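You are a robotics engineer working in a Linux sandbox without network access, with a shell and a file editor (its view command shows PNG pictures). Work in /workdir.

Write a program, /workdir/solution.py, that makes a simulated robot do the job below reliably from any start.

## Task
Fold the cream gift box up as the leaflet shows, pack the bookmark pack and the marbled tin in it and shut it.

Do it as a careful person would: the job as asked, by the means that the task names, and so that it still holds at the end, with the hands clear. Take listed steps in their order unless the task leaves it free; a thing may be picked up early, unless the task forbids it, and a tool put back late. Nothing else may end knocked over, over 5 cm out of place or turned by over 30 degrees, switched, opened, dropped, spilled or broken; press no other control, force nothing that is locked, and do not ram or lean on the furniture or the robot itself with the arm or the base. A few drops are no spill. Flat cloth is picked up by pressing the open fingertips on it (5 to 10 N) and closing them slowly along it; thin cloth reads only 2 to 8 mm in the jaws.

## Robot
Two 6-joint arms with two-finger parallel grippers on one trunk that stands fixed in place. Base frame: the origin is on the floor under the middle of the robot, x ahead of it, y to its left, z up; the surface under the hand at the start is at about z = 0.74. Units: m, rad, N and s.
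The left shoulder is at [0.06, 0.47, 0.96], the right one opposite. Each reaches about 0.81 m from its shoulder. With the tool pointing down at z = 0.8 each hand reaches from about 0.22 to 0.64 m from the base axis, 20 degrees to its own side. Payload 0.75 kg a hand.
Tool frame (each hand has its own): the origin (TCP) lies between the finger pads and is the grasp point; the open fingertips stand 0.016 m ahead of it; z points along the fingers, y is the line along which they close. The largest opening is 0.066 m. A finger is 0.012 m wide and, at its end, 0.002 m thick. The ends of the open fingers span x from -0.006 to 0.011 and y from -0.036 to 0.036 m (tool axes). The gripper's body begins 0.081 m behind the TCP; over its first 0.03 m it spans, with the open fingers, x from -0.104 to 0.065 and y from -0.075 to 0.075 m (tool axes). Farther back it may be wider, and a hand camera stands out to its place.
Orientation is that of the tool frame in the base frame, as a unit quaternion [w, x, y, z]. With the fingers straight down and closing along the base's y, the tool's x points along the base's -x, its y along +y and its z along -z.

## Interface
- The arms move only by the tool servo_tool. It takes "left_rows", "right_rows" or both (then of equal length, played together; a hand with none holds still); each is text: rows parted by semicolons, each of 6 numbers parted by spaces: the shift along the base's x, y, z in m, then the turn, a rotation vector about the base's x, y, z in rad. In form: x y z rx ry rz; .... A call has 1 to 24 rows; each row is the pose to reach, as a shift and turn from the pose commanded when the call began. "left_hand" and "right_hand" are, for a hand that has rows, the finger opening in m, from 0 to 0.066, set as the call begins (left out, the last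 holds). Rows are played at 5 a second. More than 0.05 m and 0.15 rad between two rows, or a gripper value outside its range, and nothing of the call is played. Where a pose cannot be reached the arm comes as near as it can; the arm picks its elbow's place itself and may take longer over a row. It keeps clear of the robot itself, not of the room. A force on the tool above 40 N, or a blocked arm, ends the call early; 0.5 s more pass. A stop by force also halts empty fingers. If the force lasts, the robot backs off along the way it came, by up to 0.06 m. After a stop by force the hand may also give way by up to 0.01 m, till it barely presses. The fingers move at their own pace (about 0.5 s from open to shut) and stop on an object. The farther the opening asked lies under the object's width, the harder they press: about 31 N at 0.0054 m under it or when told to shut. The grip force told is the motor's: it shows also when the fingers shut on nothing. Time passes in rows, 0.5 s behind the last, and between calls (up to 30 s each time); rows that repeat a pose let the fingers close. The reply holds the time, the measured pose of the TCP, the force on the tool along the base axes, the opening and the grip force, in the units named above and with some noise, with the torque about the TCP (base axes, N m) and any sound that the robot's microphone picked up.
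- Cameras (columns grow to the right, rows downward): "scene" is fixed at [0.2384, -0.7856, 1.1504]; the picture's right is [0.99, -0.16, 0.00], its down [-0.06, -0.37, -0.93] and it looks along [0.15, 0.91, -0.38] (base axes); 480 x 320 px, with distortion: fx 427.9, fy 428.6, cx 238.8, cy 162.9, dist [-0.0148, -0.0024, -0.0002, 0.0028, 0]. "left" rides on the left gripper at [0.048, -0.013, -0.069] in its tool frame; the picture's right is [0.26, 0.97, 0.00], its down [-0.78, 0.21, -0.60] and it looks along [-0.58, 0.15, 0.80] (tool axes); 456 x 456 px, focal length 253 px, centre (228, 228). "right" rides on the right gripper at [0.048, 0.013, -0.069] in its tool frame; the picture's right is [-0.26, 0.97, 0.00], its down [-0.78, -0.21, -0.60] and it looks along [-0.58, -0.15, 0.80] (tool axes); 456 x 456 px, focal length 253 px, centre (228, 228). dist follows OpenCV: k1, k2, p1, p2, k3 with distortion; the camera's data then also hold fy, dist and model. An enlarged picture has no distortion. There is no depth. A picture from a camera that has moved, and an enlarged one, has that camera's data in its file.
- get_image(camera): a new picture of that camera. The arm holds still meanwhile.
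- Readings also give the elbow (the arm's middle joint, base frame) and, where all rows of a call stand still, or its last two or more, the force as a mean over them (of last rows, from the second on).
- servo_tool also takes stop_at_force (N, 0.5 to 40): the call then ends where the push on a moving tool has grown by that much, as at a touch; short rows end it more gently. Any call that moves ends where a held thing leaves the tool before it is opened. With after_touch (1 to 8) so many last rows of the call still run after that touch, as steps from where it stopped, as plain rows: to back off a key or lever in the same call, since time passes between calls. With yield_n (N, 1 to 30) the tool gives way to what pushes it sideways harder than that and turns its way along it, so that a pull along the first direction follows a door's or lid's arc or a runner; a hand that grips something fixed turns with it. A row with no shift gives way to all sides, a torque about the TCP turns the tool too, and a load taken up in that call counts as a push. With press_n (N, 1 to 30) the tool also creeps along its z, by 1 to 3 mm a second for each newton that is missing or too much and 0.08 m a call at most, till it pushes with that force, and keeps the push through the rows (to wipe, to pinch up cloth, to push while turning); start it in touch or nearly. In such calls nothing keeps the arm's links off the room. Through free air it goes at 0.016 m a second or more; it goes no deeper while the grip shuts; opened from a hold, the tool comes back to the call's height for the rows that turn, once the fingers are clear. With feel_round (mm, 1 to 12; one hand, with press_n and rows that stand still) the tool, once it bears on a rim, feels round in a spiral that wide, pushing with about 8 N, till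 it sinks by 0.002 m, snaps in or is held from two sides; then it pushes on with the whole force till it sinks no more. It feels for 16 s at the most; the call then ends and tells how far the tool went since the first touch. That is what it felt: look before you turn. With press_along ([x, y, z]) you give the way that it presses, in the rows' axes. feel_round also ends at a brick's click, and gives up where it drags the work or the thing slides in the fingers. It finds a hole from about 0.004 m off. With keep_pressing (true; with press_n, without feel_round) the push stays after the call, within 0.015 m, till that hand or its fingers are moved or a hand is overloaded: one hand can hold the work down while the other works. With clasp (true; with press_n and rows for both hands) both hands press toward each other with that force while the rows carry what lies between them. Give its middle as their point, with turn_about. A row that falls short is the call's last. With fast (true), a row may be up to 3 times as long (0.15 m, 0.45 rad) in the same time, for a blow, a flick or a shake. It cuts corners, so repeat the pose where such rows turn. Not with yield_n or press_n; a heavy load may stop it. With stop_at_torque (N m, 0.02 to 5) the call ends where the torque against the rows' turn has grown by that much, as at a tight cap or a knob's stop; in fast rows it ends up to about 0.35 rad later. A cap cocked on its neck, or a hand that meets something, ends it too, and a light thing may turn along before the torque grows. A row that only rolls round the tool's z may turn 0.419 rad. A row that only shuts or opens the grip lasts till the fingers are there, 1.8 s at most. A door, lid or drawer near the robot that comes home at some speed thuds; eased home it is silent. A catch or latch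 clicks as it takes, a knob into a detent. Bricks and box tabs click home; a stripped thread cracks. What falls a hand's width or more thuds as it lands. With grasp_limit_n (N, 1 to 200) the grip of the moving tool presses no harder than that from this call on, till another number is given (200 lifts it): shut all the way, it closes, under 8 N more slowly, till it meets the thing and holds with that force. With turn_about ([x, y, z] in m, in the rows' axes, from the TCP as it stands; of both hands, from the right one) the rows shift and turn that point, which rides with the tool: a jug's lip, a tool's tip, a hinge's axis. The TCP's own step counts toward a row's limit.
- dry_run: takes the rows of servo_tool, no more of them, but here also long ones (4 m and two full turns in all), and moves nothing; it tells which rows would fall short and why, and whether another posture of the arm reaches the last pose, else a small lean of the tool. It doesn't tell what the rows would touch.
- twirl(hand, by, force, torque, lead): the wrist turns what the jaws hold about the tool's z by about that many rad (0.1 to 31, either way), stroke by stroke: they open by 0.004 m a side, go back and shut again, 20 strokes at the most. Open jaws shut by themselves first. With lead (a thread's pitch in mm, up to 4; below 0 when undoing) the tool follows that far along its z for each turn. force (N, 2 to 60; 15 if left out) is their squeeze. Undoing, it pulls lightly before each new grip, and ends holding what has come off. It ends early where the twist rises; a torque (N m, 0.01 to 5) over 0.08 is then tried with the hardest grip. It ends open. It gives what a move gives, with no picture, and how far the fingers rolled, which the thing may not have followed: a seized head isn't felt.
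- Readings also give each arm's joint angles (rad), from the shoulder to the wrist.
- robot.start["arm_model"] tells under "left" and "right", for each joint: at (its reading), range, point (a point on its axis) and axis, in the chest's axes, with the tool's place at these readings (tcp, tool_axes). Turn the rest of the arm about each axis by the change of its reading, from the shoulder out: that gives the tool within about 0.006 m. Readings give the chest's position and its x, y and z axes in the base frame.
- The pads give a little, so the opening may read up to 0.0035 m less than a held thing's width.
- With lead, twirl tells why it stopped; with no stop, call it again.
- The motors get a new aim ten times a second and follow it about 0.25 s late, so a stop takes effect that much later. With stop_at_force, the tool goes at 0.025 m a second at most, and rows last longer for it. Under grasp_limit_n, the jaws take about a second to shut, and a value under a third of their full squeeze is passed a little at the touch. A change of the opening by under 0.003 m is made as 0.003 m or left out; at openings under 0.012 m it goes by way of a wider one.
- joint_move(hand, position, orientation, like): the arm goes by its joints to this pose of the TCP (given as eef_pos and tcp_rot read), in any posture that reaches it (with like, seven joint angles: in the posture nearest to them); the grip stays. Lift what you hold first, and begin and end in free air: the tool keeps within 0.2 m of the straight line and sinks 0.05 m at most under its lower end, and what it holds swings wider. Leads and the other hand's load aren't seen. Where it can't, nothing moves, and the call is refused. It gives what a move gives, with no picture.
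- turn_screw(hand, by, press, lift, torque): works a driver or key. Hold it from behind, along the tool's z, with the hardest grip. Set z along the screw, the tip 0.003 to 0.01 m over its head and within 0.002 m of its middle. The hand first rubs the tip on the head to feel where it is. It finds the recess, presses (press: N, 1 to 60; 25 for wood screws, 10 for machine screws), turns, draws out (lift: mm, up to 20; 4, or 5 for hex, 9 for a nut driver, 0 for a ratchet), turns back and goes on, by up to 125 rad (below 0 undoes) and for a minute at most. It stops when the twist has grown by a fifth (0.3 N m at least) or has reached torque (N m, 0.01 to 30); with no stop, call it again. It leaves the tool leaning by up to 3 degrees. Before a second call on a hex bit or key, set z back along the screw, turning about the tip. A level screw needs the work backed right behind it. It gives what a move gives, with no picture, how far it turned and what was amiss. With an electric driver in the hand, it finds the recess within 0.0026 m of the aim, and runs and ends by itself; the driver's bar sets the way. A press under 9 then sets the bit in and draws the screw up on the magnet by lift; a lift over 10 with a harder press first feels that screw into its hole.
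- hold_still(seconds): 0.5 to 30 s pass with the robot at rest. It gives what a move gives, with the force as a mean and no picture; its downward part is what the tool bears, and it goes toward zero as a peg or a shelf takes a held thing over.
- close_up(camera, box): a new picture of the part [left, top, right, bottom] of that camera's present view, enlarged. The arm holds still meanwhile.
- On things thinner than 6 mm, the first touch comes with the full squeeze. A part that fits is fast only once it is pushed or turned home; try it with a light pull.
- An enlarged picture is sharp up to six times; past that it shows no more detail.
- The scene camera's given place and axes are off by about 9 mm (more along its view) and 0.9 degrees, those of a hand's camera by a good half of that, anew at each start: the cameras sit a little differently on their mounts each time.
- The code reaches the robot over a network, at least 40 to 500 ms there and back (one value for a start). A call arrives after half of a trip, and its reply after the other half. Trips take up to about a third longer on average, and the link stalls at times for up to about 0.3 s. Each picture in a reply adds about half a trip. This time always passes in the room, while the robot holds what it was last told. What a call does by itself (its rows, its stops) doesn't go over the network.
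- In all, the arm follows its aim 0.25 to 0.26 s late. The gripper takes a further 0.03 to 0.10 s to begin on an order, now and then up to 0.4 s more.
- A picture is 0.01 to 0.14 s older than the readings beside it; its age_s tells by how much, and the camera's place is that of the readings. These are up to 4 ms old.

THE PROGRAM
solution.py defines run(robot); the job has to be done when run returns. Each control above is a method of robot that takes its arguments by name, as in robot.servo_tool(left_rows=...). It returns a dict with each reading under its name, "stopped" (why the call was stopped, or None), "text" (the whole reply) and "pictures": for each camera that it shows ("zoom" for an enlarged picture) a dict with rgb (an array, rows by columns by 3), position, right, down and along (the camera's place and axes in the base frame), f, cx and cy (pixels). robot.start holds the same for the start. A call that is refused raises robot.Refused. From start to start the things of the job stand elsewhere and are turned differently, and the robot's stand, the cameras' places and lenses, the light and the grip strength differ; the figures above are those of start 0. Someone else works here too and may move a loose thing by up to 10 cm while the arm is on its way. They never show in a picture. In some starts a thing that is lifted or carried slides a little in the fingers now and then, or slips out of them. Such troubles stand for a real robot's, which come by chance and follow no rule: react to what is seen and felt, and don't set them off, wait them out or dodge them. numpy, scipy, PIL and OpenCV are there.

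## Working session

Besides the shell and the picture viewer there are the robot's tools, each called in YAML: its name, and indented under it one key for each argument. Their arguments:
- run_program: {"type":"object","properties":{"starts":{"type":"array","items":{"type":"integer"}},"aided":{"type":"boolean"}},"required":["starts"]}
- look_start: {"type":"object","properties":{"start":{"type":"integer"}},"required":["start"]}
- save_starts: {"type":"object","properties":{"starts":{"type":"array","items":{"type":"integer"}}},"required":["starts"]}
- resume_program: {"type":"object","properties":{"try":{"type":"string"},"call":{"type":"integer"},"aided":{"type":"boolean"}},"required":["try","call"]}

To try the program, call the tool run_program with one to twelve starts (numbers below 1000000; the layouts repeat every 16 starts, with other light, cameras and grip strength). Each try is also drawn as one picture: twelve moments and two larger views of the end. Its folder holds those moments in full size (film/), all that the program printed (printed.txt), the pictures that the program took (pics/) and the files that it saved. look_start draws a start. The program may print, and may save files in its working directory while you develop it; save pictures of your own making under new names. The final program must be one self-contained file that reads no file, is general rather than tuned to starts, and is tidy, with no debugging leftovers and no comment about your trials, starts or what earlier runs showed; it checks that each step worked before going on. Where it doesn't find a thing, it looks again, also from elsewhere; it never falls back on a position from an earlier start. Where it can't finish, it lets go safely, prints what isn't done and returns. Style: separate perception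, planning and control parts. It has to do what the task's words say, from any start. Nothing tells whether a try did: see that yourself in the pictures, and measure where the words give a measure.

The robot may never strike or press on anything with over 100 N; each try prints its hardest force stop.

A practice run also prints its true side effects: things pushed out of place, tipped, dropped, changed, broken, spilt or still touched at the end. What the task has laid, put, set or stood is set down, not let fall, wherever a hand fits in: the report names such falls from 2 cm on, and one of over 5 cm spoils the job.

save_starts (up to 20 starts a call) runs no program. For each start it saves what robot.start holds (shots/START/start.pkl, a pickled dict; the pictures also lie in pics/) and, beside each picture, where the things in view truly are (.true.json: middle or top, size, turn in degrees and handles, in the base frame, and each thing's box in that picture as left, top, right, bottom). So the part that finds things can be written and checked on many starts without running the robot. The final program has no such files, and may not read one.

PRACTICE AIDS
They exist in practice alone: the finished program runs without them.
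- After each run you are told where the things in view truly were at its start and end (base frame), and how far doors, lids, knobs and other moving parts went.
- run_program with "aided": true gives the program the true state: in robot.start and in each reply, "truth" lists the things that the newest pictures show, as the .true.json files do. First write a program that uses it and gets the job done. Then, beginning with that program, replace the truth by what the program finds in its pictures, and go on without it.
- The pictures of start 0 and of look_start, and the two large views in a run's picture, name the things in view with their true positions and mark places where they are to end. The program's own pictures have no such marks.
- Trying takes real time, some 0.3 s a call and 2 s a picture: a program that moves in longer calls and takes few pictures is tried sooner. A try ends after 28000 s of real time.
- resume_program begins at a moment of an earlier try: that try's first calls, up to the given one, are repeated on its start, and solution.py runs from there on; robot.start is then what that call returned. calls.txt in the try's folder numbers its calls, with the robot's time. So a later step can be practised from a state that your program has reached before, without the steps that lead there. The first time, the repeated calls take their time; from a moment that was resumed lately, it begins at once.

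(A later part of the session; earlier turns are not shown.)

```bash
cd /workdir && cmp solution.py tmp/solution_098.py && echo SAME && wc -l solution.py && diff -r src src_098; cat tools/build.sh
```

```text
SAME
2327 solution.py
diff -r src/h_folding.py src_098/h_folding.py
112,115c112,113
<         # Sinking on the way back keeps the ear's tip down, and with it the side upright.
<         trace([ear_aim(ear, rest + (peak - rest) * part, 24 + 6 * part, force=force * part)
<                for part in np.linspace(1, 0, 10)[1:]])
<         trace([ear_aim(ear, rest, height, outward / 2) for height in (24, 24, HOVER + 5)], 25, squeeze=FULL_SQUEEZE)
---
>         trace([ear_aim(ear, rest + (peak - rest) * part, force=force * part) for part in np.linspace(1, 0, 10)[1:]])
>         trace([ear_aim(ear, rest, height, outward / 2) for height in (30, 30, HOVER + 5)], 25, squeeze=FULL_SQUEEZE)
diff -r src/i_job.py src_098/i_job.py
126c126
<     def take(self, step, tries=12):
---
>     def take(self, step, tries=8):
#!/bin/bash
# usage: tools/build.sh [dev files...]  (none = final program)
cd /workdir; cat src/[a-z]_*.py "$@" > solution.py; python3 -m py_compile solution.py
```

```bash
cd /workdir && sed -n 1,330p src_098/h_folding.py
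```

```text
class Folder(Worker):
    """Folds the box."""

    def fold_up(self, name, flat=False):
        """Folds a panel up with one hand, in as many goes as it takes to stay up.
        A panel counts as `flat`, however it looks, till the fingers have had a hold of it."""
        site, tilts = CLAW_SITES[name], [-2.5, -.5, -4.]
        self.bring(name)
        for _ in range(10):
            self.approach('left', claw_aim(site, 14, 0, WIDE, HOVER), creases=site.creases[:1])
            angle = 0. if flat else max(0., sum(self.box[crease] for crease in site.creases))
            claw = next((claw for claw in site.claws if angle < claw.below), None)
            if claw is None:
                return
            if self.bring(name):
                continue
            try:
                flat = not self._claw(site, claw, angle, tilts[0] * (angle < 22))
            except Trouble:
                self.motion.stand_up('left')
                raise
            if flat:
                tilts.append(tilts.pop(0))
        raise Trouble('the %s does not stay up' % name)

    def _claw(self, site, claw, angle, tilt, press=15.5):
        """One finger stands on the card. The other closes on the panel's edge, and the hand rolls.
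        Tells whether the fingers got a hold."""
        arm = self.arms['left']
        reach, height = site.length * heading(angle)
        inset = min(60 - reach, claw.inset)
        stance = lambda *state: claw_aim(site, inset, *state)
        trace = lambda aims, opening=None, **settings: self.trace('left', aims, opening, **settings)
        self.box.expect_between(site.creases[0], angle - 4, 104 if claw.pinch else angle + 40)
        for name, crease in self.box.creases.items():
            if crease.parent in site.creases:
                self.box.expect(name, self.box[name] - 7 * bool(claw.pinch), 2.4 + 3 * bool(claw.pinch))
        trace([stance(tilt, WIDE, height + 20)])
        trace([stance(tilt, WIDE, *stage) for stage in ((10, 0), (6, 0), (0, 0), (0, press / 2), (0, press))], step=20)
        least = inset + reach - 13 if angle < 8 else claw.closing
        for tilt in tilt + np.arange(4.):
            trace([stance(tilt, inset + reach, 0, press, claw.pull)], least, squeeze=9 + .8 * claw.pull, hold=3)
            if arm.opening < 62:
                break
        if angle < 8 and arm.opening < least + 2.5:
            trace([stance(tilt, arm.opening, lift) for lift in (2, 25)])
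            return False
        standing = arm.opening - reach
        rolls = np.linspace(tilt, claw.roll, 1 + int(np.ceil((claw.roll - tilt) / 8.2)))[1:]
        openings = [max(claw.closing, claw_opening(site.length, height, standing, roll)) for roll in rolls]
        trace([stance(roll, opening, 0, press, claw.pull * (roll < 20)) for roll, opening in zip(rolls, openings)],
              claw.closing)
        held, pinching = arm.opening >= claw.lost, claw.pinch and arm.opening < 39
        if pinching:
            openings = np.linspace(arm.opening, max(7, claw.closing), 5)
            trace([stance(claw.roll, opening, 0, .7 * press) for opening in openings], claw.closing,
                  squeeze=22, hold=5 * claw.pinch)
            trace([stance(claw.roll, openings[-1] + 3, 0, 3.5)])
        trace([stance(claw.roll, openings[-1] + 5, 0, 3.5)], arm.opening + 3.2 if arm.opening > 12 else None)
        if pinching or arm.opening < 24:
            for roll, opening, force in RELEASE:
                if opening > arm.opening + 3:
                    trace([stance(min(roll, claw.roll), opening + 2.5, 0, force)], opening, squeeze=FULL_SQUEEZE)
            trace([stance(18, 38, 2), stance(10, 38, 8)], 38)
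            trace([stance(8, 50, 10), stance(0, 50, site.length + 15)], 50)
        else:
            narrow, wide = arm.opening, np.clip(arm.opening + 13, 50, WIDE)
            trace([stance(.7 * claw.roll, (narrow + wide) / 2, 1, 3), stance(.5 * claw.roll, wide, 4),
                   stance(.4 * claw.roll, wide, 8), stance(0, wide, .8 * site.length + 20)], wide, squeeze=FULL_SQUEEZE)
        return held

    def turn_ears(self, names, hold, peak, enough):
        """Turns ears in, as far as `peak`, till they rest at `enough`. The other hand holds the box."""
        holding = False
        for name in names:
            for go in range(4):
                self._approach_ear(name)
                if self.box[name] >= enough - 8 * go:
                    break
                if go == 3:
                    raise Trouble('the %s does not stay in' % name)
                if not holding:
                    self.hold_down(hold)
                    holding = True
                self._turn_ear(name, peak)
        if holding:
            self.let_go(hold.hand)
            self.park(hold.hand)

    def _approach_ear(self, name):
        """The table's edge can pass for an ear that still stands out, so an ear that seems not
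        to have stayed in is looked at from elsewhere too."""
        ear, expected = EARS[name], self.box[name]
        hover = ear_aim(ear, expected, HOVER + 5)
        self.approach(ear.hand, hover, 40, creases=[name])
        if self.box[name] < expected - 25:
            self.box.expect_between(name, -15, 100)
            self.inspect(ear.hand, self.box, hover.tip * [.7, .7, 0], [name], slant=24)
            self.travel(ear.hand, hover.at(self.box.spot), 40)

    def _turn_ear(self, name, peak, force=1.4):
        ear, start, side = EARS[name], self.box[name], self.box.creases[name].parent
        outward, rest = 30 / np.tan(self.box[side] * DEG), springback(peak) + 6
        trace = lambda aims, opening=None, **settings: self.trace(ear.hand, aims, opening, **settings)
        self.box.expect_between(name, start - 4, rest + 12)
        self.box.unsettle([side], 4)
        trace([ear_aim(ear, start, height, outward + 2) for height in (HOVER + 5, 30)], 30)
        trace([ear_aim(ear, start, 30, outward / 2)], 4, squeeze=25, hold=2)
        trace([ear_aim(ear, angle, 30, outward / 2 * max(0, 1 - angle / 40), force)
               for angle in np.linspace(start, peak - 15, int((peak - start) / 8))[1:]], lead=.8)
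        trace([ear_aim(ear, angle, force=force) for angle in (peak - 7, peak)], lead=.8, hold=10)
        trace([ear_aim(ear, rest + (peak - rest) * part, force=force * part) for part in np.linspace(1, 0, 10)[1:]])
        trace([ear_aim(ear, rest, height, outward / 2) for height in (30, 30, HOVER + 5)], 25, squeeze=FULL_SQUEEZE)

    def roll_front(self):
        """Pushes the front wall up, and folds the inner wall over the ears and down inside."""
        self.approach('right', midline_aim((-150, HOVER + 10), -30), creases=['front'])
        if self.box['front'] < 41:
            self._fold_front_over(self.box['front'])
        else:
            self._push_front_up()
        lifted = pressing(HOLD_BASE_FROM_BEHIND).raised(6)
        self.trace('left', [lifted.shifted([0, *shift]) for shift in ((0, 0), (37, 55), (95, 62))])
        self.trace('left', [pressing(HOLD_BACK_WALL).raised(height) for height in (40, 12)], HOLD_BACK_WALL.opening)
        self.press_on(HOLD_BACK_WALL)
        self._fold_through(FOLD_DOWN)

    def _fold_front_over(self, front):
        folding = lambda poses: [fold_aim(pose._replace(front=max(front, pose.front))) for pose in poses]
        if front < 20:
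            start = [midline_aim(point, -40, push=push) for point, push in SCOOP]
        else:
            start = [folding(FOLD_OVER[0])[0].raised(0).shifted([0, -12, 0])]
        self.travel('right', start[0].raised(35).shifted([0, -6, 0]).at(self.box.spot), 0)
        self.hold_down(HOLD_BASE_FROM_BEHIND)
        self.trace('right', start, step=12)
        for stage in FOLD_OVER:
            self.trace('right', folding(stage), stage[0].opening, step=13, lead=.8)

    def _push_front_up(self):
        """Raises a front wall that has sprung back. Its rim may be too weak by now to raise it by,
        so one finger pushes the wall itself while the other folds the inner wall over."""
        outside = ASTRIDE_FRONT.raised(0).shifted([0, -105, 0])
        self.travel('right', outside.raised(25).at(self.box.spot))
        self.hold_down(HOLD_BASE_FROM_BEHIND)
        for goal in (outside, ASTRIDE_FRONT):
            self.trace('right', [goal], step=12, lead=.8)
        self._fold_through(FOLD_AGAIN)

    def _fold_through(self, poses):
        for pose in poses:
            self.trace('right', [fold_aim(pose)], pose.opening, step=8, turn_step=5.7, lead=.8)

    def pinch_tabs_home(self):
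        """Pinches the inner wall to the front wall. Rocking the hand outward lifts the tabs over the
        floor of the box. Once the walls lie together, the tabs are worked down into their slots."""
        arm, height = self.arms['right'], 19
        trace = lambda aims, opening=None, **settings: self.trace('right', aims, opening, lead=0, **settings)
        pinch = lambda lean, force=0.: midline_aim((-58.5, height), lean, 4.75, (0, -force))
        trace([pinch(3, 3)], 0, step=5, hold=5)
        if arm.opening < 3:
            raise Trouble('the front wall is not between the fingers')
        for _ in range(14):
            if self.tabs_are_home() or height < 8:
                break
            trace([pinch(-np.interp(arm.opening, (9, 16), (5, 15)), 2)], squeeze=FULL_SQUEEZE, turn_step=3.4, hold=3)
            trace([pinch(0, 1)], turn_step=3.4, hold=3)
            if arm.opening < 10 and not self.tabs_are_home():
                trace([pinch(5, 7), pinch(0, 4)], turn_step=2, hold=1)
                height -= 4
                if not self.tabs_are_home():
                    trace([pinch(0, force) for force in (4, 4, 8, 12)], 0, squeeze=14, hold=2)
        height = arm.pose.tip[2] - TABLE
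        trace([pinch(0)], hold=1)
        trace([pinch(0)], 24, squeeze=FULL_SQUEEZE, hold=3)
        self.let_go('right')
        self.let_go('left')

    def tabs_are_home(self):
        return self.motion.clicks >= TABS

    def front_stands(self):
        """Looks whether the front wall stands. How far it is folded over, if it has sprung back,
        shows only at a slant."""
        for name in FRONT_EARS:
            self.box.expect(name, 86, 2.4)
        for name in ('near side', 'far side'):
            self.box.expect(name, 85, 4)
        self.box.unsettle(BACK_EARS, 4)
        self.park('left')
        clicked = self.motion.clicks > 0
        guesses = [dict(zip(FRONT_CREASES, state)) for state in FRONT_STATES + (LOCKED,) * clicked]
        for slant in (0, 48):
            self.inspect('right', self.box, (0, -70, 25), ['front'], guesses, slant)
            if not 20 < self.box['front'] <= 80:
                break
        return self.box['front'] > 80

    def press(self, hold, force):
        self.hold_down(hold, force / 2)
        self.trace(hold.hand, [pressing(hold, force)], hold=5)
        self.let_go(hold.hand)

    def raise_back(self):
        """Lifts the lid by a wing till the back wall stands, so that its crease sets."""
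        box = self.box
        trace = lambda aims, opening=None, **settings: self.trace('left', aims, opening, **settings)
        self.approach('left', wing_aim(box['back'], box['lid']).raised(55), 40)
        back, lid = box['back'], box['lid']
        self.hold_down(HOLD_BASE_FROM_FRONT)
        box.expect_between('back', back - 4, 55)
        box.expect_between('lid', lid - 6, lid + 16)
        trace([wing_aim(back, lid).raised(height) for height in (40, 0)], 30, step=15)
        trace([wing_aim(back, lid)], 0, squeeze=12, hold=5)
        trace([wing_aim(angle, lid + angle / 5, 1) for angle in np.linspace(back, 40, 7)[1:]], lead=.8)
        trace([wing_aim(angle, lid + 8, 1) for angle in np.linspace(40, 80, 7)[1:]], lead=.8, hold=10)
        trace([wing_aim(42 + 38 * part, lid + 2 + 6 * part, part) for part in np.linspace(1, 0, 7)[1:]], lead=0)
        trace([wing_aim(42, lid + 2).raised(height) for height in (0, 0, 50)], 20, squeeze=FULL_SQUEEZE, lead=0)
        self.let_go('right')

    def swing_lid(self):
        """The left hand swings the lid over while the right one holds the box."""
        left = lambda aims: self.trace('left', aims, lead=.8)
        back, lid = self.box['back'], self.box['lid']
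        upright = max(22, lid)
        self.travel('left', lid_aim(back, lid, 85, 42, gap=25).at(self.box.spot))
        self.hold_down(HOLD_RIM_LOW, 13)
        left([lid_aim(back, lid, 85, 42, gap=5)]
             + [lid_aim(back + (82 - back) * part, lid + (upright - lid) * part, 85 + 3 * part, 42, 1.2 * part)
                for part in np.linspace(0, 1, 8)])
        left([lid_aim(82 + 8 * min(1, 3 * part), max(upright, 22 + 28 * part), 88 - 36 * part, 42 - 7 * part,
                      1.5 + 1.5 * part) for part in np.linspace(0, 1, 8)[1:]])
        left([lid_aim(90, 54, 55, 35, 3), lid_aim(90, 58, 59, 35, 3), lowering_aim(151, 2.5)])
        self.trace('right', [midline_aim((-55, height), -50) for height in (52, 57)], hold=1)
        self.trace('right', [midline_aim((-100, 62), -50)])

    def catch_lid(self, slope):
        """The left hand comes down on a lid that stands ajar."""
        self.travel('right', (BEFORE_FLAP if slope < LOW_LID else BEFORE_RIM).at(self.box.spot), 0)
        self.travel('left', lowering_aim(slope - 3, 0).shifted([0, 12, 25]).at(self.box.spot))
        self.trace('left', [lowering_aim(slope - 3, 0).shifted([0, 6, 6]), lowering_aim(max(slope, 151), 0)], step=10)

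    def tuck_flap(self):
        """The right hand guides the flap in behind the front wall as the left one lowers the lid."""
        flap = min(self.box['flap'], 55)
        tucking = lambda slope, angle: flap_aim(slope, angle, force=(angle - flap) / 14)
        self.trace('right', [BEFORE_FLAP, flap_aim(150, flap, 16)])
        self.trace('right', [tucking(149, angle) for angle in np.linspace(flap, 77, 4)], lead=.8)
        self.arms['left'].trim *= 0
        for stage in TUCK_IN:
            self.motion.move({'left': [lowering_aim(slope).at(self.box.spot) for slope, _ in stage],
                              'right': [tucking(*state).at(self.box.spot) for state in stage]}, lead=.6)

    def press_lid_home(self):
        """The left hand presses the lid down. If the flap stands on the rim, the right one nudges it off."""
        arm = self.arms['left']
        self.trace('right', [midline_aim((-70, 60), -40)])
        self.trace('left', [lowering_aim(171)], hold=1)
        if arm.pose.tip[2] - arm.goal.tip[2] > 4.5:
            self.trace('left', [lowering_aim(163, 2)])
            self.trace('right', [midline_aim((y, 60), -40, push=(4, 0)) for y in (-56, -50, -44)], step=6)
            self.trace('left', [lowering_aim(168)])
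        self.trace('right', [midline_aim(point, -40) for point in ((-75, 64), (-110, 80))])
        self.trace('left', [lowering_aim(slope, 5) for slope in (174, 177, 179)], hold=3)
        self.motion.move({'left': [arm.goal.raised(z).shifted([0, y, 0]) for y, z in ((0, 10), (20, 40), (40, 90))]})

    def lid_gap(self):
        """Looks by how many degrees the lid stands open."""
        self.park('left')
        for crease, angle in zip(LID_CREASES, LID_STATES[2]):
            self.box.expect(crease, angle, 5)
        guesses = [dict(zip(LID_CREASES, state)) for state in LID_STATES]
        self.inspect('right', self.box, (0, 0, 45), ['back', 'lid'], guesses, 36)
        return 180 - self.box['back'] - self.box['lid']


class Packer(Folder):
    """Puts the items into the box."""

    def find(self, item):
        """Looks where an item was last seen, and then all over the table."""
        try:
            self.inspect('right', item)
        except Trouble:
            if not self.watch.search_item(item, self.scan('right', SEARCH_PLACES)):
                raise Trouble('the %s is not to be found' % item.name)
        item.level = CARD * is_in_box(item, self.box)

    def clear_away(self, item):
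        goal = parking_spot(item, self.watch.ground, self.watch.others(item))
        self.slide(item, lambda: item_stroke(item, goal, self.watch.ground),
                   lambda: np.linalg.norm(goal[:2] - item.spot[:2]) < 25)

    def is_packed(self, item):
        self.find(item)
        if item.level and not self.watch.look('right', self.box, (NEAR, MOVED)):
            self.inspect('right', self.box)
        return is_packed(item, self.box, self.watch.items)

    def pack(self, item):
        """Takes an item from where it lies and sets it down in its part of the box."""
        place = room_for(item, self.box, self.watch.items).mean(0)
        plan = lambda: packing_moves(item, self.box, place, self.watch.ground, self.watch.others(item))
        if plan() is None and not item.level:
            self.clear_away(item)
        take, put, yaw = plan() or (None,) * 3
        if take is None:
            raise Trouble('the %s cannot be taken where it lies' % item.name)
        self.approach('right', take.raised(HOVER), thing=item)
        self.trace('right', [take.raised(height) for height in (45, 25)], thing=item, lead=.8)
        self.trace('right', [take], thing=item, step=12, lead=0)
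        self.trace('right', [take], 0, item, squeeze=16, hold=6, lead=0)
        try:
            self._carry(item, take.at(item.spot), put.at(self.box.spot))
            self._look_past(item, put)
            slip = self.watch.slip_in_hand('right', item, self.box.spot[2] + yaw, put.tip[2] - CARD)
            self._set_down(put.shifted(-slip @ frame_of(self.box.spot)[0]), self.box)
        except Trouble:
            if self._holds(item):
                self._carry(item, self.arms['right'].goal, take.at(item.spot))
                self._set_down(take, item)
            else:
                item.values[:2] = self.arms['right'].pose.tip[:2]
            raise
        item.values[:] = *to_world(self.box.spot, [*place, 0])[0, :2], wrapped(self.box.spot[2] + yaw)
        item.level = CARD

    def _holds(self, item):
        return abs(self.arms['right'].opening - item.width) < 6
```

```bash
cd /workdir && cat src_098/i_job.py; ls src_098 dev; cat dev/h1.py
```

```text
# ======================================================================================
# The job
# ======================================================================================

class Job(Packer):
    """The steps of the job. Each begins by looking, so that it can be taken again."""

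    strip_is_creased = False

    def steps(self):
        return [('find the things', self.survey),
                ('make room', self.make_room),
                ('lay the blank ready', self.lay_ready),
                ('fold the sides up', self.fold_sides),
                ('crease the inner wall', self.crease_strip),
                ('turn the back ears in', self.turn_back_ears),
                ('turn the front ears in', self.turn_front_ears),
                ('lock the front wall', self.lock_front),
                ('fold the wings and the flap up', self.fold_lid),
                ('raise the back wall', self.fold_back),
                *(('pack the ' + item.name, functools.partial(self.pack_item, item)) for item in self.watch.items),
                ('shut the box', self.shut)]

    def survey(self):
        watch = self.watch
        watch.search_blank()
        watch.calibration.spots.append(self.box.spot)
        for hand in HANDS:
            if self.calibrate(hand, 5) < 2:
                raise Trouble('the blank does not show')
            watch.survey += self.scan(hand)
        for item in watch.items:
            if not watch.search_item(item, watch.survey[-8:]):
                self.find(item)
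        watch.map_table()

    def make_room(self):
        for item in sorted(self.watch.items, key=lambda item: item.spot[1]):
            if item.doubts[0] >= TOUCHED[0]:
                self.find(item)
            if is_in_the_way(item):
                self.clear_away(item)

    def lay_ready(self):
        self.bring('near side')
        self.watch.calibration.spots.append(self.box.spot)
        for hand in HANDS[::-1]:
            self.calibrate(hand, 3)

    def fold_sides(self):
        for name in ('near side', 'far side'):
            self.fold_up(name)

    def crease_strip(self):
        """Leaves the edge of the inner wall standing off the table, for a finger to get under."""
        self.fold_up('strip', flat=True)
        self.strip_is_creased = True

    def turn_back_ears(self):
        self.bring('back ears')
        self.turn_ears(BACK_EARS, HOLD_FRONT_WALL, 166, 80)

    def turn_front_ears(self):
        self.bring('front ears')
        self.turn_ears(FRONT_EARS, HOLD_BACK_WALL, 153, 78)

    def lock_front(self):
        if not self.front_stands():
            self.motion.clicks = 0
        if not self.tabs_are_home():
            if self.box['front'] < 10 and not self.strip_is_creased:
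                self.crease_strip()
            self.bring('front')
            self.strip_is_creased = False
            self.roll_front()
            self.pinch_tabs_home()
            if not (self.tabs_are_home() and self.front_stands()):
                raise Trouble('the tabs have not clicked home')

    def fold_lid(self):
        for name in ('near wing', 'far wing', 'flap'):
            self.fold_up(name)

    def fold_back(self):
        self.bring('back')
        self.raise_back()
        self.inspect('left', self.box, (0, 80, 25), ['back'])

    def pack_item(self, item):
        self.bring('pack')
        self.park('left')
        if not self.is_packed(item):
            self.pack(item)
            if not self.is_packed(item):
                raise Trouble('the %s does not lie right' % item.name)

    def shut(self):
        gap = self.lid_gap()
        if gap > 11:
            self.bring('shut')
            self.approach('right', pressing(HOLD_RIM_LOW).raised(45) if gap > 35 else BEFORE_FLAP, creases=['back'])
            if gap > 35:
                self.swing_lid()
            else:
                self.catch_lid(180 - gap)
            if 180 - gap < LOW_LID:
                self.tuck_flap()
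            self.press_lid_home()
            gap = self.lid_gap()
        if 1.5 < gap <= 11:
            self.press(PRESS_LID, 6)
            gap = self.lid_gap()
        if gap > 5:
            raise Trouble('the lid does not stay shut')

    def recover(self):
        """Gets both hands clear of the work, which may go along with them. The lower hand may be
        holding it down, and leaves last."""
        self.box.doubts[:3] = DRAGGED
        for hand in sorted(HANDS, key=lambda hand: -self.arms[hand].pose.tip[2]):
            self.motion.back_out(hand, max(self.floor, TABLE + 140))
        for hand in HANDS:
            self.motion.unflip(hand)
            self.park(hand)

    def take(self, step, tries=8):
        """Tells whether the step was done."""
        for attempt in range(tries):
            try:
                if attempt:
                    self.recover()
                step()
                return True
            except Trouble as trouble:
                print('Trouble:', trouble)
        return False


def run(robot):
    job = Job(robot)
    steps = job.steps()
    while steps and job.take(steps[0][1]):
        steps.pop(0)
    job.take(job.recover)
    print('Not done: ' + ', '.join(name for name, _ in steps) if steps else 'The box is folded, packed and shut.')
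dev:
base0.py
conf.py
ctl1.py
e1.py
e10.py
e11.py
e12.py
e13.py
e14.py
e15.py
e15_lock.py
e16.py
e17.py
e18.py
e19.py
e2.py
e20.py
e21.py
e22.py
e23.py
e24.py
e25.py
e26.py
e27.py
e28.py
e29.py
e3.py
e4.py
e5.py
e6.py
e7.py
e8.py
e9.py
fit0.py
h0.py
h1.py
h2.py
inject.py
kin0.py
kin1.py
prim.py
v.py
x0.py
x1.py
x2.py
x3.py

src_098:
a_geometry.py
b_shapes.py
c_perception.py
d_planning.py
e_control.py
f_watch.py
g_skills.py
h_folding.py
i_job.py


# ---------------- dev harness
import pickle,os,time,traceback,json
exec(open('/workdir/dev/conf.py').read())
NAMES={'front':'front wall','rim':'wall top','inner':'inner wall','back':'back wall','lid':'lid','flap':'lid flap'}
for _a,_b in (('near','left'),('far','right')):
    NAMES.update({_a+' side':_b+' side',_a+' front ear':_b+' front ear',_a+' back ear':_b+' back ear',_a+' wing':_b+' lid wing'})
SHORT={k:''.join(w[0] for w in k.split()) if ' ' in k else k[:2] for k in NAMES}
class H: pass
H.truth={}; H.nr=0; H.calls=0; H.time=0; H.looks=0; H.fresh=set()
def log(*a):
    with open('log.txt','a') as f: f.write(' '.join(map(str,a))+'\n')
def say(*a): print(*a); log(*a)
def note(r):
    if r.get('truth'): H.fresh=set()
    for t in r.get('truth',[]):
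        n=t['name'].replace('cream gift box','').strip() or 'box'; H.truth[n]=t; H.fresh.add(n)
    H.time=r.get('time',H.time)
def true_angles(): return {k:H.truth[n]['now'] for k,n in NAMES.items() if n in H.truth}
def true_spot():
    T=H.truth; loc={'left side':(-91.5,0),'right side':(91.5,0),'front wall':(0,-66.6),'back wall':(0,66.6)}
    ns=[n for n in loc if n in H.fresh]
    if len(ns)<2: return np.full(3,np.nan)
    A=np.array([loc[n] for n in ns]); B=1000*np.array([T[n]['pivot'][:2] for n in ns]); a=A-A.mean(0);bb=B-B.mean(0)
    y=np.arctan2((a[:,0]*bb[:,1]-a[:,1]*bb[:,0]).sum(),(a*bb).sum()); return np.r_[B.mean(0)-about(2,y)[:2,:2]@A.mean(0),y/DEG]
def angles_text(): return ' '.join('%s=%.0f'%(SHORT[k],v) for k,v in true_angles().items() if abs(v)>1.5 and NAMES[k] in H.fresh)
class Pk(pickle.Pickler):
    def persistent_id(s,o):
        if o is H.robot: return 'robot'
        if isinstance(o,type) and globals().get(o.__name__) is o: return o.__name__
class Un(pickle.Unpickler):
    def persistent_load(s,n): return H.robot if n=='robot' else globals()[n]
def dump(o,p):
    with open(p,'wb') as f: Pk(f).dump(o)
_call=Motion.call
def call(self,c,**k):
    H.calls+=1; r=_call(self,c,**k); note(r)
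    if c=='servo_tool':
        hs=[h for h in HANDS if h+'_rows' in k]; sp=H.job.box.spot; A=frame_of(sp)[0]
        extra=[l for l in r['text'].split('\n') if 'heard' in l or 'out of reach' in l]
        log('  %d t%.0f'%(H.calls,H.time),*['%s n%d at %s miss %s w%.1f F%s g%.0f'%(h[0].upper(),k[h+'_rows'].count(';')+1,to_local(sp,self.arms[h].pose.tip),(self.arms[h].pose.tip-H.goals[h].tip)@A,self.arms[h].opening,np.round(np.array(r[h+'_ft_force'])@A),r[h+'_finger_force']) for h in hs],'|',angles_text(),*extra)
        if r['stopped']: (log if 'left the tool' in r['stopped'] else say)('STOP',H.calls,r['stopped'][11:200].replace('the commanded pose is now the measured one','').replace('the force on the tool passed its limit at',''))
        elif any('reach' in l for l in extra): H.nr+=1; (say if H.nr<3 else log)('REACH',H.calls,extra[-1][:5],extra[-1][62:130])
    return r
Motion.call=call
_play=Motion._play
def play(self,steps,*a): H.goals=steps[-1]; return _play(self,steps,*a)
Motion._play=play
_shoot=Watch.shoot
def shoot(self,hand): H.shot=_shoot(self,hand); return H.shot
Watch.shoot=shoot
_adopt=Watch._adopt
def adopt(self,thing,fit): H.fits.append(fit); return _adopt(self,thing,fit)
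Watch._adopt=adopt; H.fits=[]
_look=Watch.look
def look(self,hand,thing,searches=(NEAR,),load=None,guesses=({},)):
    prior=(thing.values.copy(),thing.doubts.copy()); H.fits=[]; eye=pickle.loads(pickle.dumps((self.arms[hand].eye.errors,self.arms[hand].eye.bias)))
    t0=time.process_time(); ok=_look(self,hand,thing,searches,load,guesses); H.looks+=1; f=H.fits[-1]; v=self.view(H.shot)
    dump(dict(rgb=H.shot.picture['rgb'],camera=v.camera,hidden=v.hidden,name=thing.name,prior=prior,fit=f,ok=ok,searches=searches,guesses=guesses,level=thing.level,others=[(o.name,o.values.copy(),o.level) for o in self.others(thing)],truth=true_angles(),fresh=[k for k in NAMES if NAMES[k] in H.fresh],spot=true_spot()),'look%03d.pkl'%H.calls)
    s='LOOK %d %s %s ok=%d q=%.2f n=%d tries=%d cpu%.1f spot %s d%s bias %s'%(H.calls,hand[0],thing.name,ok,quality(f),len(f.seen),len(H.fits),time.process_time()-t0,f.values[:3],f.values[:3]-prior[0][:3],self.arms[hand].eye.bias)
    bad=not ok
    if thing.creases:
        e=f.values[:3]-true_spot(); e[2]=wrapped(e[2]); s+=' err %s'%e
        for k,a in true_angles().items():
            i=thing.index[k]
            if NAMES[k] in H.fresh and (abs(a)>1.5 or abs(f.values[i])>1.5):
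                s+=' %s=%.0f/%.0f~%.0f'%(SHORT[k],f.values[i],a,f.doubts[i]); bad|=abs(f.values[i]-a)>max(7,3*f.doubts[i]) and k not in('rim','inner')
            if CHEAT and NAMES[k] in H.fresh: thing.expect(k,a,2 if a>3 else .5)
    else:
        t=H.truth.get(thing.name) or H.truth.get('marbled tin'); s+=' true %s %.0f'%(1000*np.array(t['centre']),t['yaw']) if t else ''
    (say if bad and LOUD else log)(s); return ok
Watch.look=look
_sight=Watch.sight_blank
def sight(self,shot):
    ok=_sight(self,shot); log('SIGHT',H.calls,shot.hand[0],ok,self.box.spot,true_spot()); return ok
Watch.sight_blank=sight
_take=Job.take
def print(*a,**k):
    import builtins
    if a and a[0]=='Trouble:': a=a+('@%d'%H.calls,); log(*a)
    builtins.print(*a,**k)
def run(robot):
    np.set_printoptions(precision=1,suppress=True,linewidth=250); H.robot=robot; first=0
    if RESUME:
        first=int(str(RESUME[1]).strip('f'))
        with open('/workdir/runs/%s/ck%02d%s.pkl'%(RESUME[0],first,'f'*('f' in str(RESUME[1]))),'rb') as f: job,H.calls,H.truth=Un(f).load()
        for t,n in zip([job.box]+job.watch.items,(make_box(),make_pack(),make_tin())): t.slabs=n.slabs; t.is_red=n.is_red
        exec(globals().get('PATCH',''))
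    else: note(robot.start); job=Job(robot)
    H.job=job; steps=job.steps()
    if globals().get('EXP'):
        try: exec(open('/workdir/dev/'+EXP).read(),globals())
        except Exception: say(traceback.format_exc()[-700:])
        return
    try:
        for k,(name,step) in enumerate(steps):
            if k<first or k>=UNTIL: continue
            dump((job,H.calls,H.truth),'ck%02d.pkl'%k); log('== STEP',k,name,'call',H.calls); c0=H.calls
            ok=job.take(step,TRIES)
            if not ok: job.take(job.recover); dump((job,H.calls,H.truth),'ck%02df.pkl'%k); log('== STEP',str(k)+'f','failed call',H.calls); raise Trouble('')
            say('%d %s @%d-%d t%.0f'%(k,name.split()[-1],c0,H.calls,H.time),job.box.spot,angles_text())
        dump((job,H.calls,H.truth),'ck%02d.pkl'%min(UNTIL,len(steps)))
        if UNTIL>=len(steps): job.recover()
    except Trouble as e: say('FAILED',k,name,'@',H.calls,e,angles_text())
    except Exception: say(traceback.format_exc()[-900:])
```

```bash
cd /workdir && ls runs | tail -22; cat tools/lg.sh; for d in runs/099*159* runs/099*143*; do echo $d; grep -n "STOP\|Trouble\|== STEP [0-4] " $d/log.txt | cut -c1-200 | head -24; done
```

```text
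098_start146
098_start147
098_start148
098_start149
098_start150
098_start151
098_start152
099_start141
099_start143
099_start149
099_start153
099_start154
099_start155
099_start156
099_start157
099_start158
099_start159
100_start141
100_start143
100_start149
100_start156
100_start158
#!/bin/bash
# lg.sh run from to [width]
awk -v a=$2 -v b=$3 '{n=($1=="LOOK"||$1=="STOP"||$1=="REACH"||$1=="SIGHT")?$2:$1; if(n+0>=a&&n+0<=b&&$1!="REACH")print}' /workdir/runs/$1/log.txt | sed 's/  */ /g; s/\[ /[/g; s/ \]/]/g; s/^ //; s/ at / /g; s/ miss / m/g; s/hand out of reach, approached as far as the arm can/OOR/' | cut -c1-${4:-150}
runs/099_start159
1:== STEP 0 find the things call 0
46:== STEP 1 make room call 48
48:== STEP 2 lay the blank ready call 48
58:STOP 57 row 5 (right hand):  40 N (the readings are from after the stop); 
59:Trouble: stopped in row 5 (right hand): the force on the tool passed its limit at 40 N (the readings are from after the stop); the commanded pose is now the measured one @57
73:Trouble: the box has moved @70
86:STOP 82 row 3 (right hand):  40 N (the readings are from after the stop); 
87:Trouble: stopped in row 3 (right hand): the force on the tool passed its limit at 40 N (the readings are from after the stop); the commanded pose is now the measured one @82
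105:STOP 99 row 6 (right hand):  40 N (the readings are from after the stop); 
106:Trouble: stopped in row 6 (right hand): the force on the tool passed its limit at 40 N (the readings are from after the stop); the commanded pose is now the measured one @99
123:Trouble: the box has moved @115
158:== STEP 3 fold the sides up call 148
273:== STEP 4 crease the inner wall call 261
297:STOP 282 row 3 (left hand): the held thing left the tool; 
301:STOP 285 row 4 (left hand): the held thing left the tool; 
315:STOP 298 row 5 (left hand): the held thing left the tool; 
350:STOP 330 row 3 (right hand): the held thing left the tool; 
runs/099_start143
1:== STEP 0 find the things call 0
45:== STEP 1 make room call 47
47:== STEP 2 lay the blank ready call 47
86:== STEP 3 fold the sides up call 84
188:STOP 185 row 2 (left hand): the held thing left the tool; 
203:== STEP 4 crease the inner wall call 198
241:STOP 233 row 7 (left hand): the held thing left the tool; 
403:STOP 388 row 6 (left hand):  40 N (the readings are from after the stop); 
410:Trouble: stopped in row 6 (left hand): the force on the tool passed its limit at 40 N (the readings are from after the stop); the commanded pose is now the measured one @394
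494:Trouble: the bookmark pack is not in the hand @473
510:STOP 488 row 3 (right hand): the held thing left the tool; 
511:Trouble: stopped in row 3 (right hand): the held thing left the tool; the commanded pose is now the measured one @488
```

```bash
cd /workdir && cat src_098/g_skills.py
```

```text
# ======================================================================================
# Skills
# ======================================================================================

# Which way each joint turns as a hand arrives at its viewpoints, so that its friction shows.
ARRIVALS = np.array([(1, 1, 1, 1, 1, 1), (-1, -1, -1, -1, -1, -1), (1, -1, 1, -1, 1, -1), (-1, 1, -1, 1, -1, 1)])
HOVER = 70.
CLEARANCE = 75.  # of the fingertips over the table while they carry an item


class Worker:
    """Gets the hands about, looks at things, and slides them over the table."""

    def __init__(self, robot):
        self.motion = Motion(robot)
        self.watch = Watch(self.motion)
        self.arms, self.box = self.motion.arms, self.watch.box

    @property
    def floor(self):
        """The height above which a hand is clear of all the things."""
        return TABLE + max(self.box.corners()[:, 2].max() + 22, 60)

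    def travel(self, hand, goal, opening=WIDE):
        self.motion.travel(hand, goal, self.floor, opening)

    def trace(self, hand, aims, opening=None, thing=None, **settings):
        """Moves a hand through aims that are given in the frame of the box, or of `thing`."""
        thing = thing or self.box
        thing.doubts[:3] = np.maximum(thing.doubts[:3], TOUCHED)
        self.motion.move({hand: [goal.at(thing.spot) for goal in aims]}, {hand: opening}, **settings)

    def park(self, hand):
        if np.linalg.norm(self.arms[hand].goal.tip - parked(hand).tip) > 5:
            self.travel(hand, parked(hand))

    def viewpoints(self, hand, target, distances, count, near=None, slant=0.):
        return viewpoints(hand, target, distances, count, self.floor, self.watch.ground,
                          self.arms[OTHER_HAND[hand]].balls(), near, slant)

    def calibrate(self, hand, count):
        """Looks at the flat blank from several sides. Tells how many of the pictures showed it."""
        self.park(OTHER_HAND[hand])
        sightings = 0
        goals = self.viewpoints(hand, to_world(self.box.spot, BLANK_MIDDLE)[0], (340, 260, 480), count)
        for goal, signs in zip(goals, itertools.cycle(ARRIVALS)):
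            self.motion.travel(hand, goal, self.floor + 50, WIDE, signs)
            sightings += self.watch.sight_blank(self.watch.shoot(hand))
        return sightings

    def scan(self, hand, places=((300, 220), (520, 220))):
        """Pictures of places on the table, to a hand's own side."""
        side, shots = np.sign(SHOULDER[hand][1]), []
        self.park(OTHER_HAND[hand])
        for x, y in places:
            goal, = self.viewpoints(hand, np.array([x, side * y, TABLE]), (380, 450), 1)
            self.travel(hand, goal)
            shots.append(self.watch.shoot(hand))
        return shots

    def inspect(self, hand, thing, target=(0, 0, 0), creases=(), guesses=({},), slant=0.):
        """Finds a thing from a distance, from as many viewpoints as it takes to see it and to
        make out the angles of `creases`."""
        goals = self.viewpoints(hand, to_world(thing.spot, target)[0], (280, 340, 420), 4, self.arms[hand].goal, slant)
        for k, goal in enumerate(goals):
            self.travel(hand, goal)
            searches = (NEAR, MOVED, LOST) if k and thing.creases else (NEAR, MOVED)
            if self.watch.look(hand, thing, searches, guesses=guesses) and all(map(thing.is_sure_of, creases)):
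                return
        raise Trouble('the %s cannot be made out' % thing.name)

    def approach(self, hand, hover, opening=WIDE, thing=None, creases=()):
        """Brings a hand to an aim over the box, or over `thing`, and looks how that lies."""
        thing = thing or self.box
        goal = hover.at(thing.spot)
        if not self.arms[OTHER_HAND[hand]].goal.force.any():
            self.park(OTHER_HAND[hand])
        self.travel(hand, goal, opening)
        seen = self.watch.look(hand, thing) and all(map(thing.is_sure_of, creases))
        if not seen:
            self.inspect(hand, thing, hover.tip * [.7, .7, 0], creases)
        if np.linalg.norm(hover.at(thing.spot).tip - goal.tip) > 25:
            raise Trouble('the %s has moved' % thing.name)
        if not seen:
            self.travel(hand, hover.at(thing.spot), opening)

    def hold_down(self, hold, force=12.):
        self.travel(hold.hand, pressing(hold).raised(12).at(self.box.spot), hold.opening)
        self.press_on(hold, force)

    def press_on(self, hold, force=12.):
        self.trace(hold.hand, [pressing(hold).raised(5)] + [pressing(hold, force * part) for part in (0, .5, 1)])

    def let_go(self, hand):
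        self.motion.rise(hand, self.floor - TABLE)

    def slide(self, thing, next_stroke, has_arrived):
        """Presses on a thing and slides it, stroke by stroke."""
        for _ in range(9):
            if has_arrived():
                return
            holds, spots = next_stroke()
            if not len(spots):
                raise Trouble('no hand can slide the %s' % thing.name)
            first = holds[0]
            self.approach(first.hand, pressing(first).raised(HOVER), thing=thing)
            for hold in holds[1:]:
                self.travel(hold.hand, pressing(hold).raised(HOVER).at(thing.spot))
            self._stroke(thing, holds, spots)
            if not self.watch.look(first.hand, thing):
                self.park(OTHER_HAND[first.hand])
                self.inspect(first.hand, thing)
            for hold in holds[1:]:
                self.park(hold.hand)
        raise Trouble('the %s does not slide' % thing.name)

    def bring(self, name):
        """Slides the box to where the next piece of work can be done. Tells whether it had to."""
        box, ground = self.box, self.watch.ground
        stations = list(STATIONS.values())[list(STATIONS).index(name):]
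        if stations[0].suits(box, ground):
            return False
        goal = best_spot(stations[:5], box, ground)
        at_goal = lambda: (np.linalg.norm(goal[:2] - box.spot[:2]) < 8
                           and abs(wrapped(goal[2] - box.spot[2])) <= SLIGHT_TURN)
        if at_goal():
            return False
        self.slide(box, lambda: box_stroke(box, goal, ground, self.watch.others(box)),
                   lambda: at_goal() or stations[0].suits(box, ground, 6))
        return True

    def _stroke(self, thing, holds, spots):
        force = 5. if thing is self.box else 7.
        over = lambda spot, stages: {hold.hand: [pressing(hold, press).shifted(height * UP).at(spot)
                                                 for height, press in stages] for hold in holds}
        openings = {hold.hand: hold.opening for hold in holds}
        self.motion.move(over(thing.spot, [(7, 0), (0, 0), (0, force)]), openings, step=25)
        thing.doubts[:3] = TOUCHED
        paths = {hold.hand: dragging(hold, np.vstack([thing.spot, spots]), force) for hold in holds}
        self.motion.move(paths, step=22, turn_step=4, lead=.8)
        self.motion.move({hand: path[-1:] for hand, path in paths.items()}, hold=1, lead=0)
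        thing.values[:3] = spots[-1]
        self.motion.move(over(spots[-1], [(0, 0), (12, 0)]))
        self.motion.move(over(spots[-1], [(HOVER + 30, 0)]), {hold.hand: WIDE for hold in holds})
```

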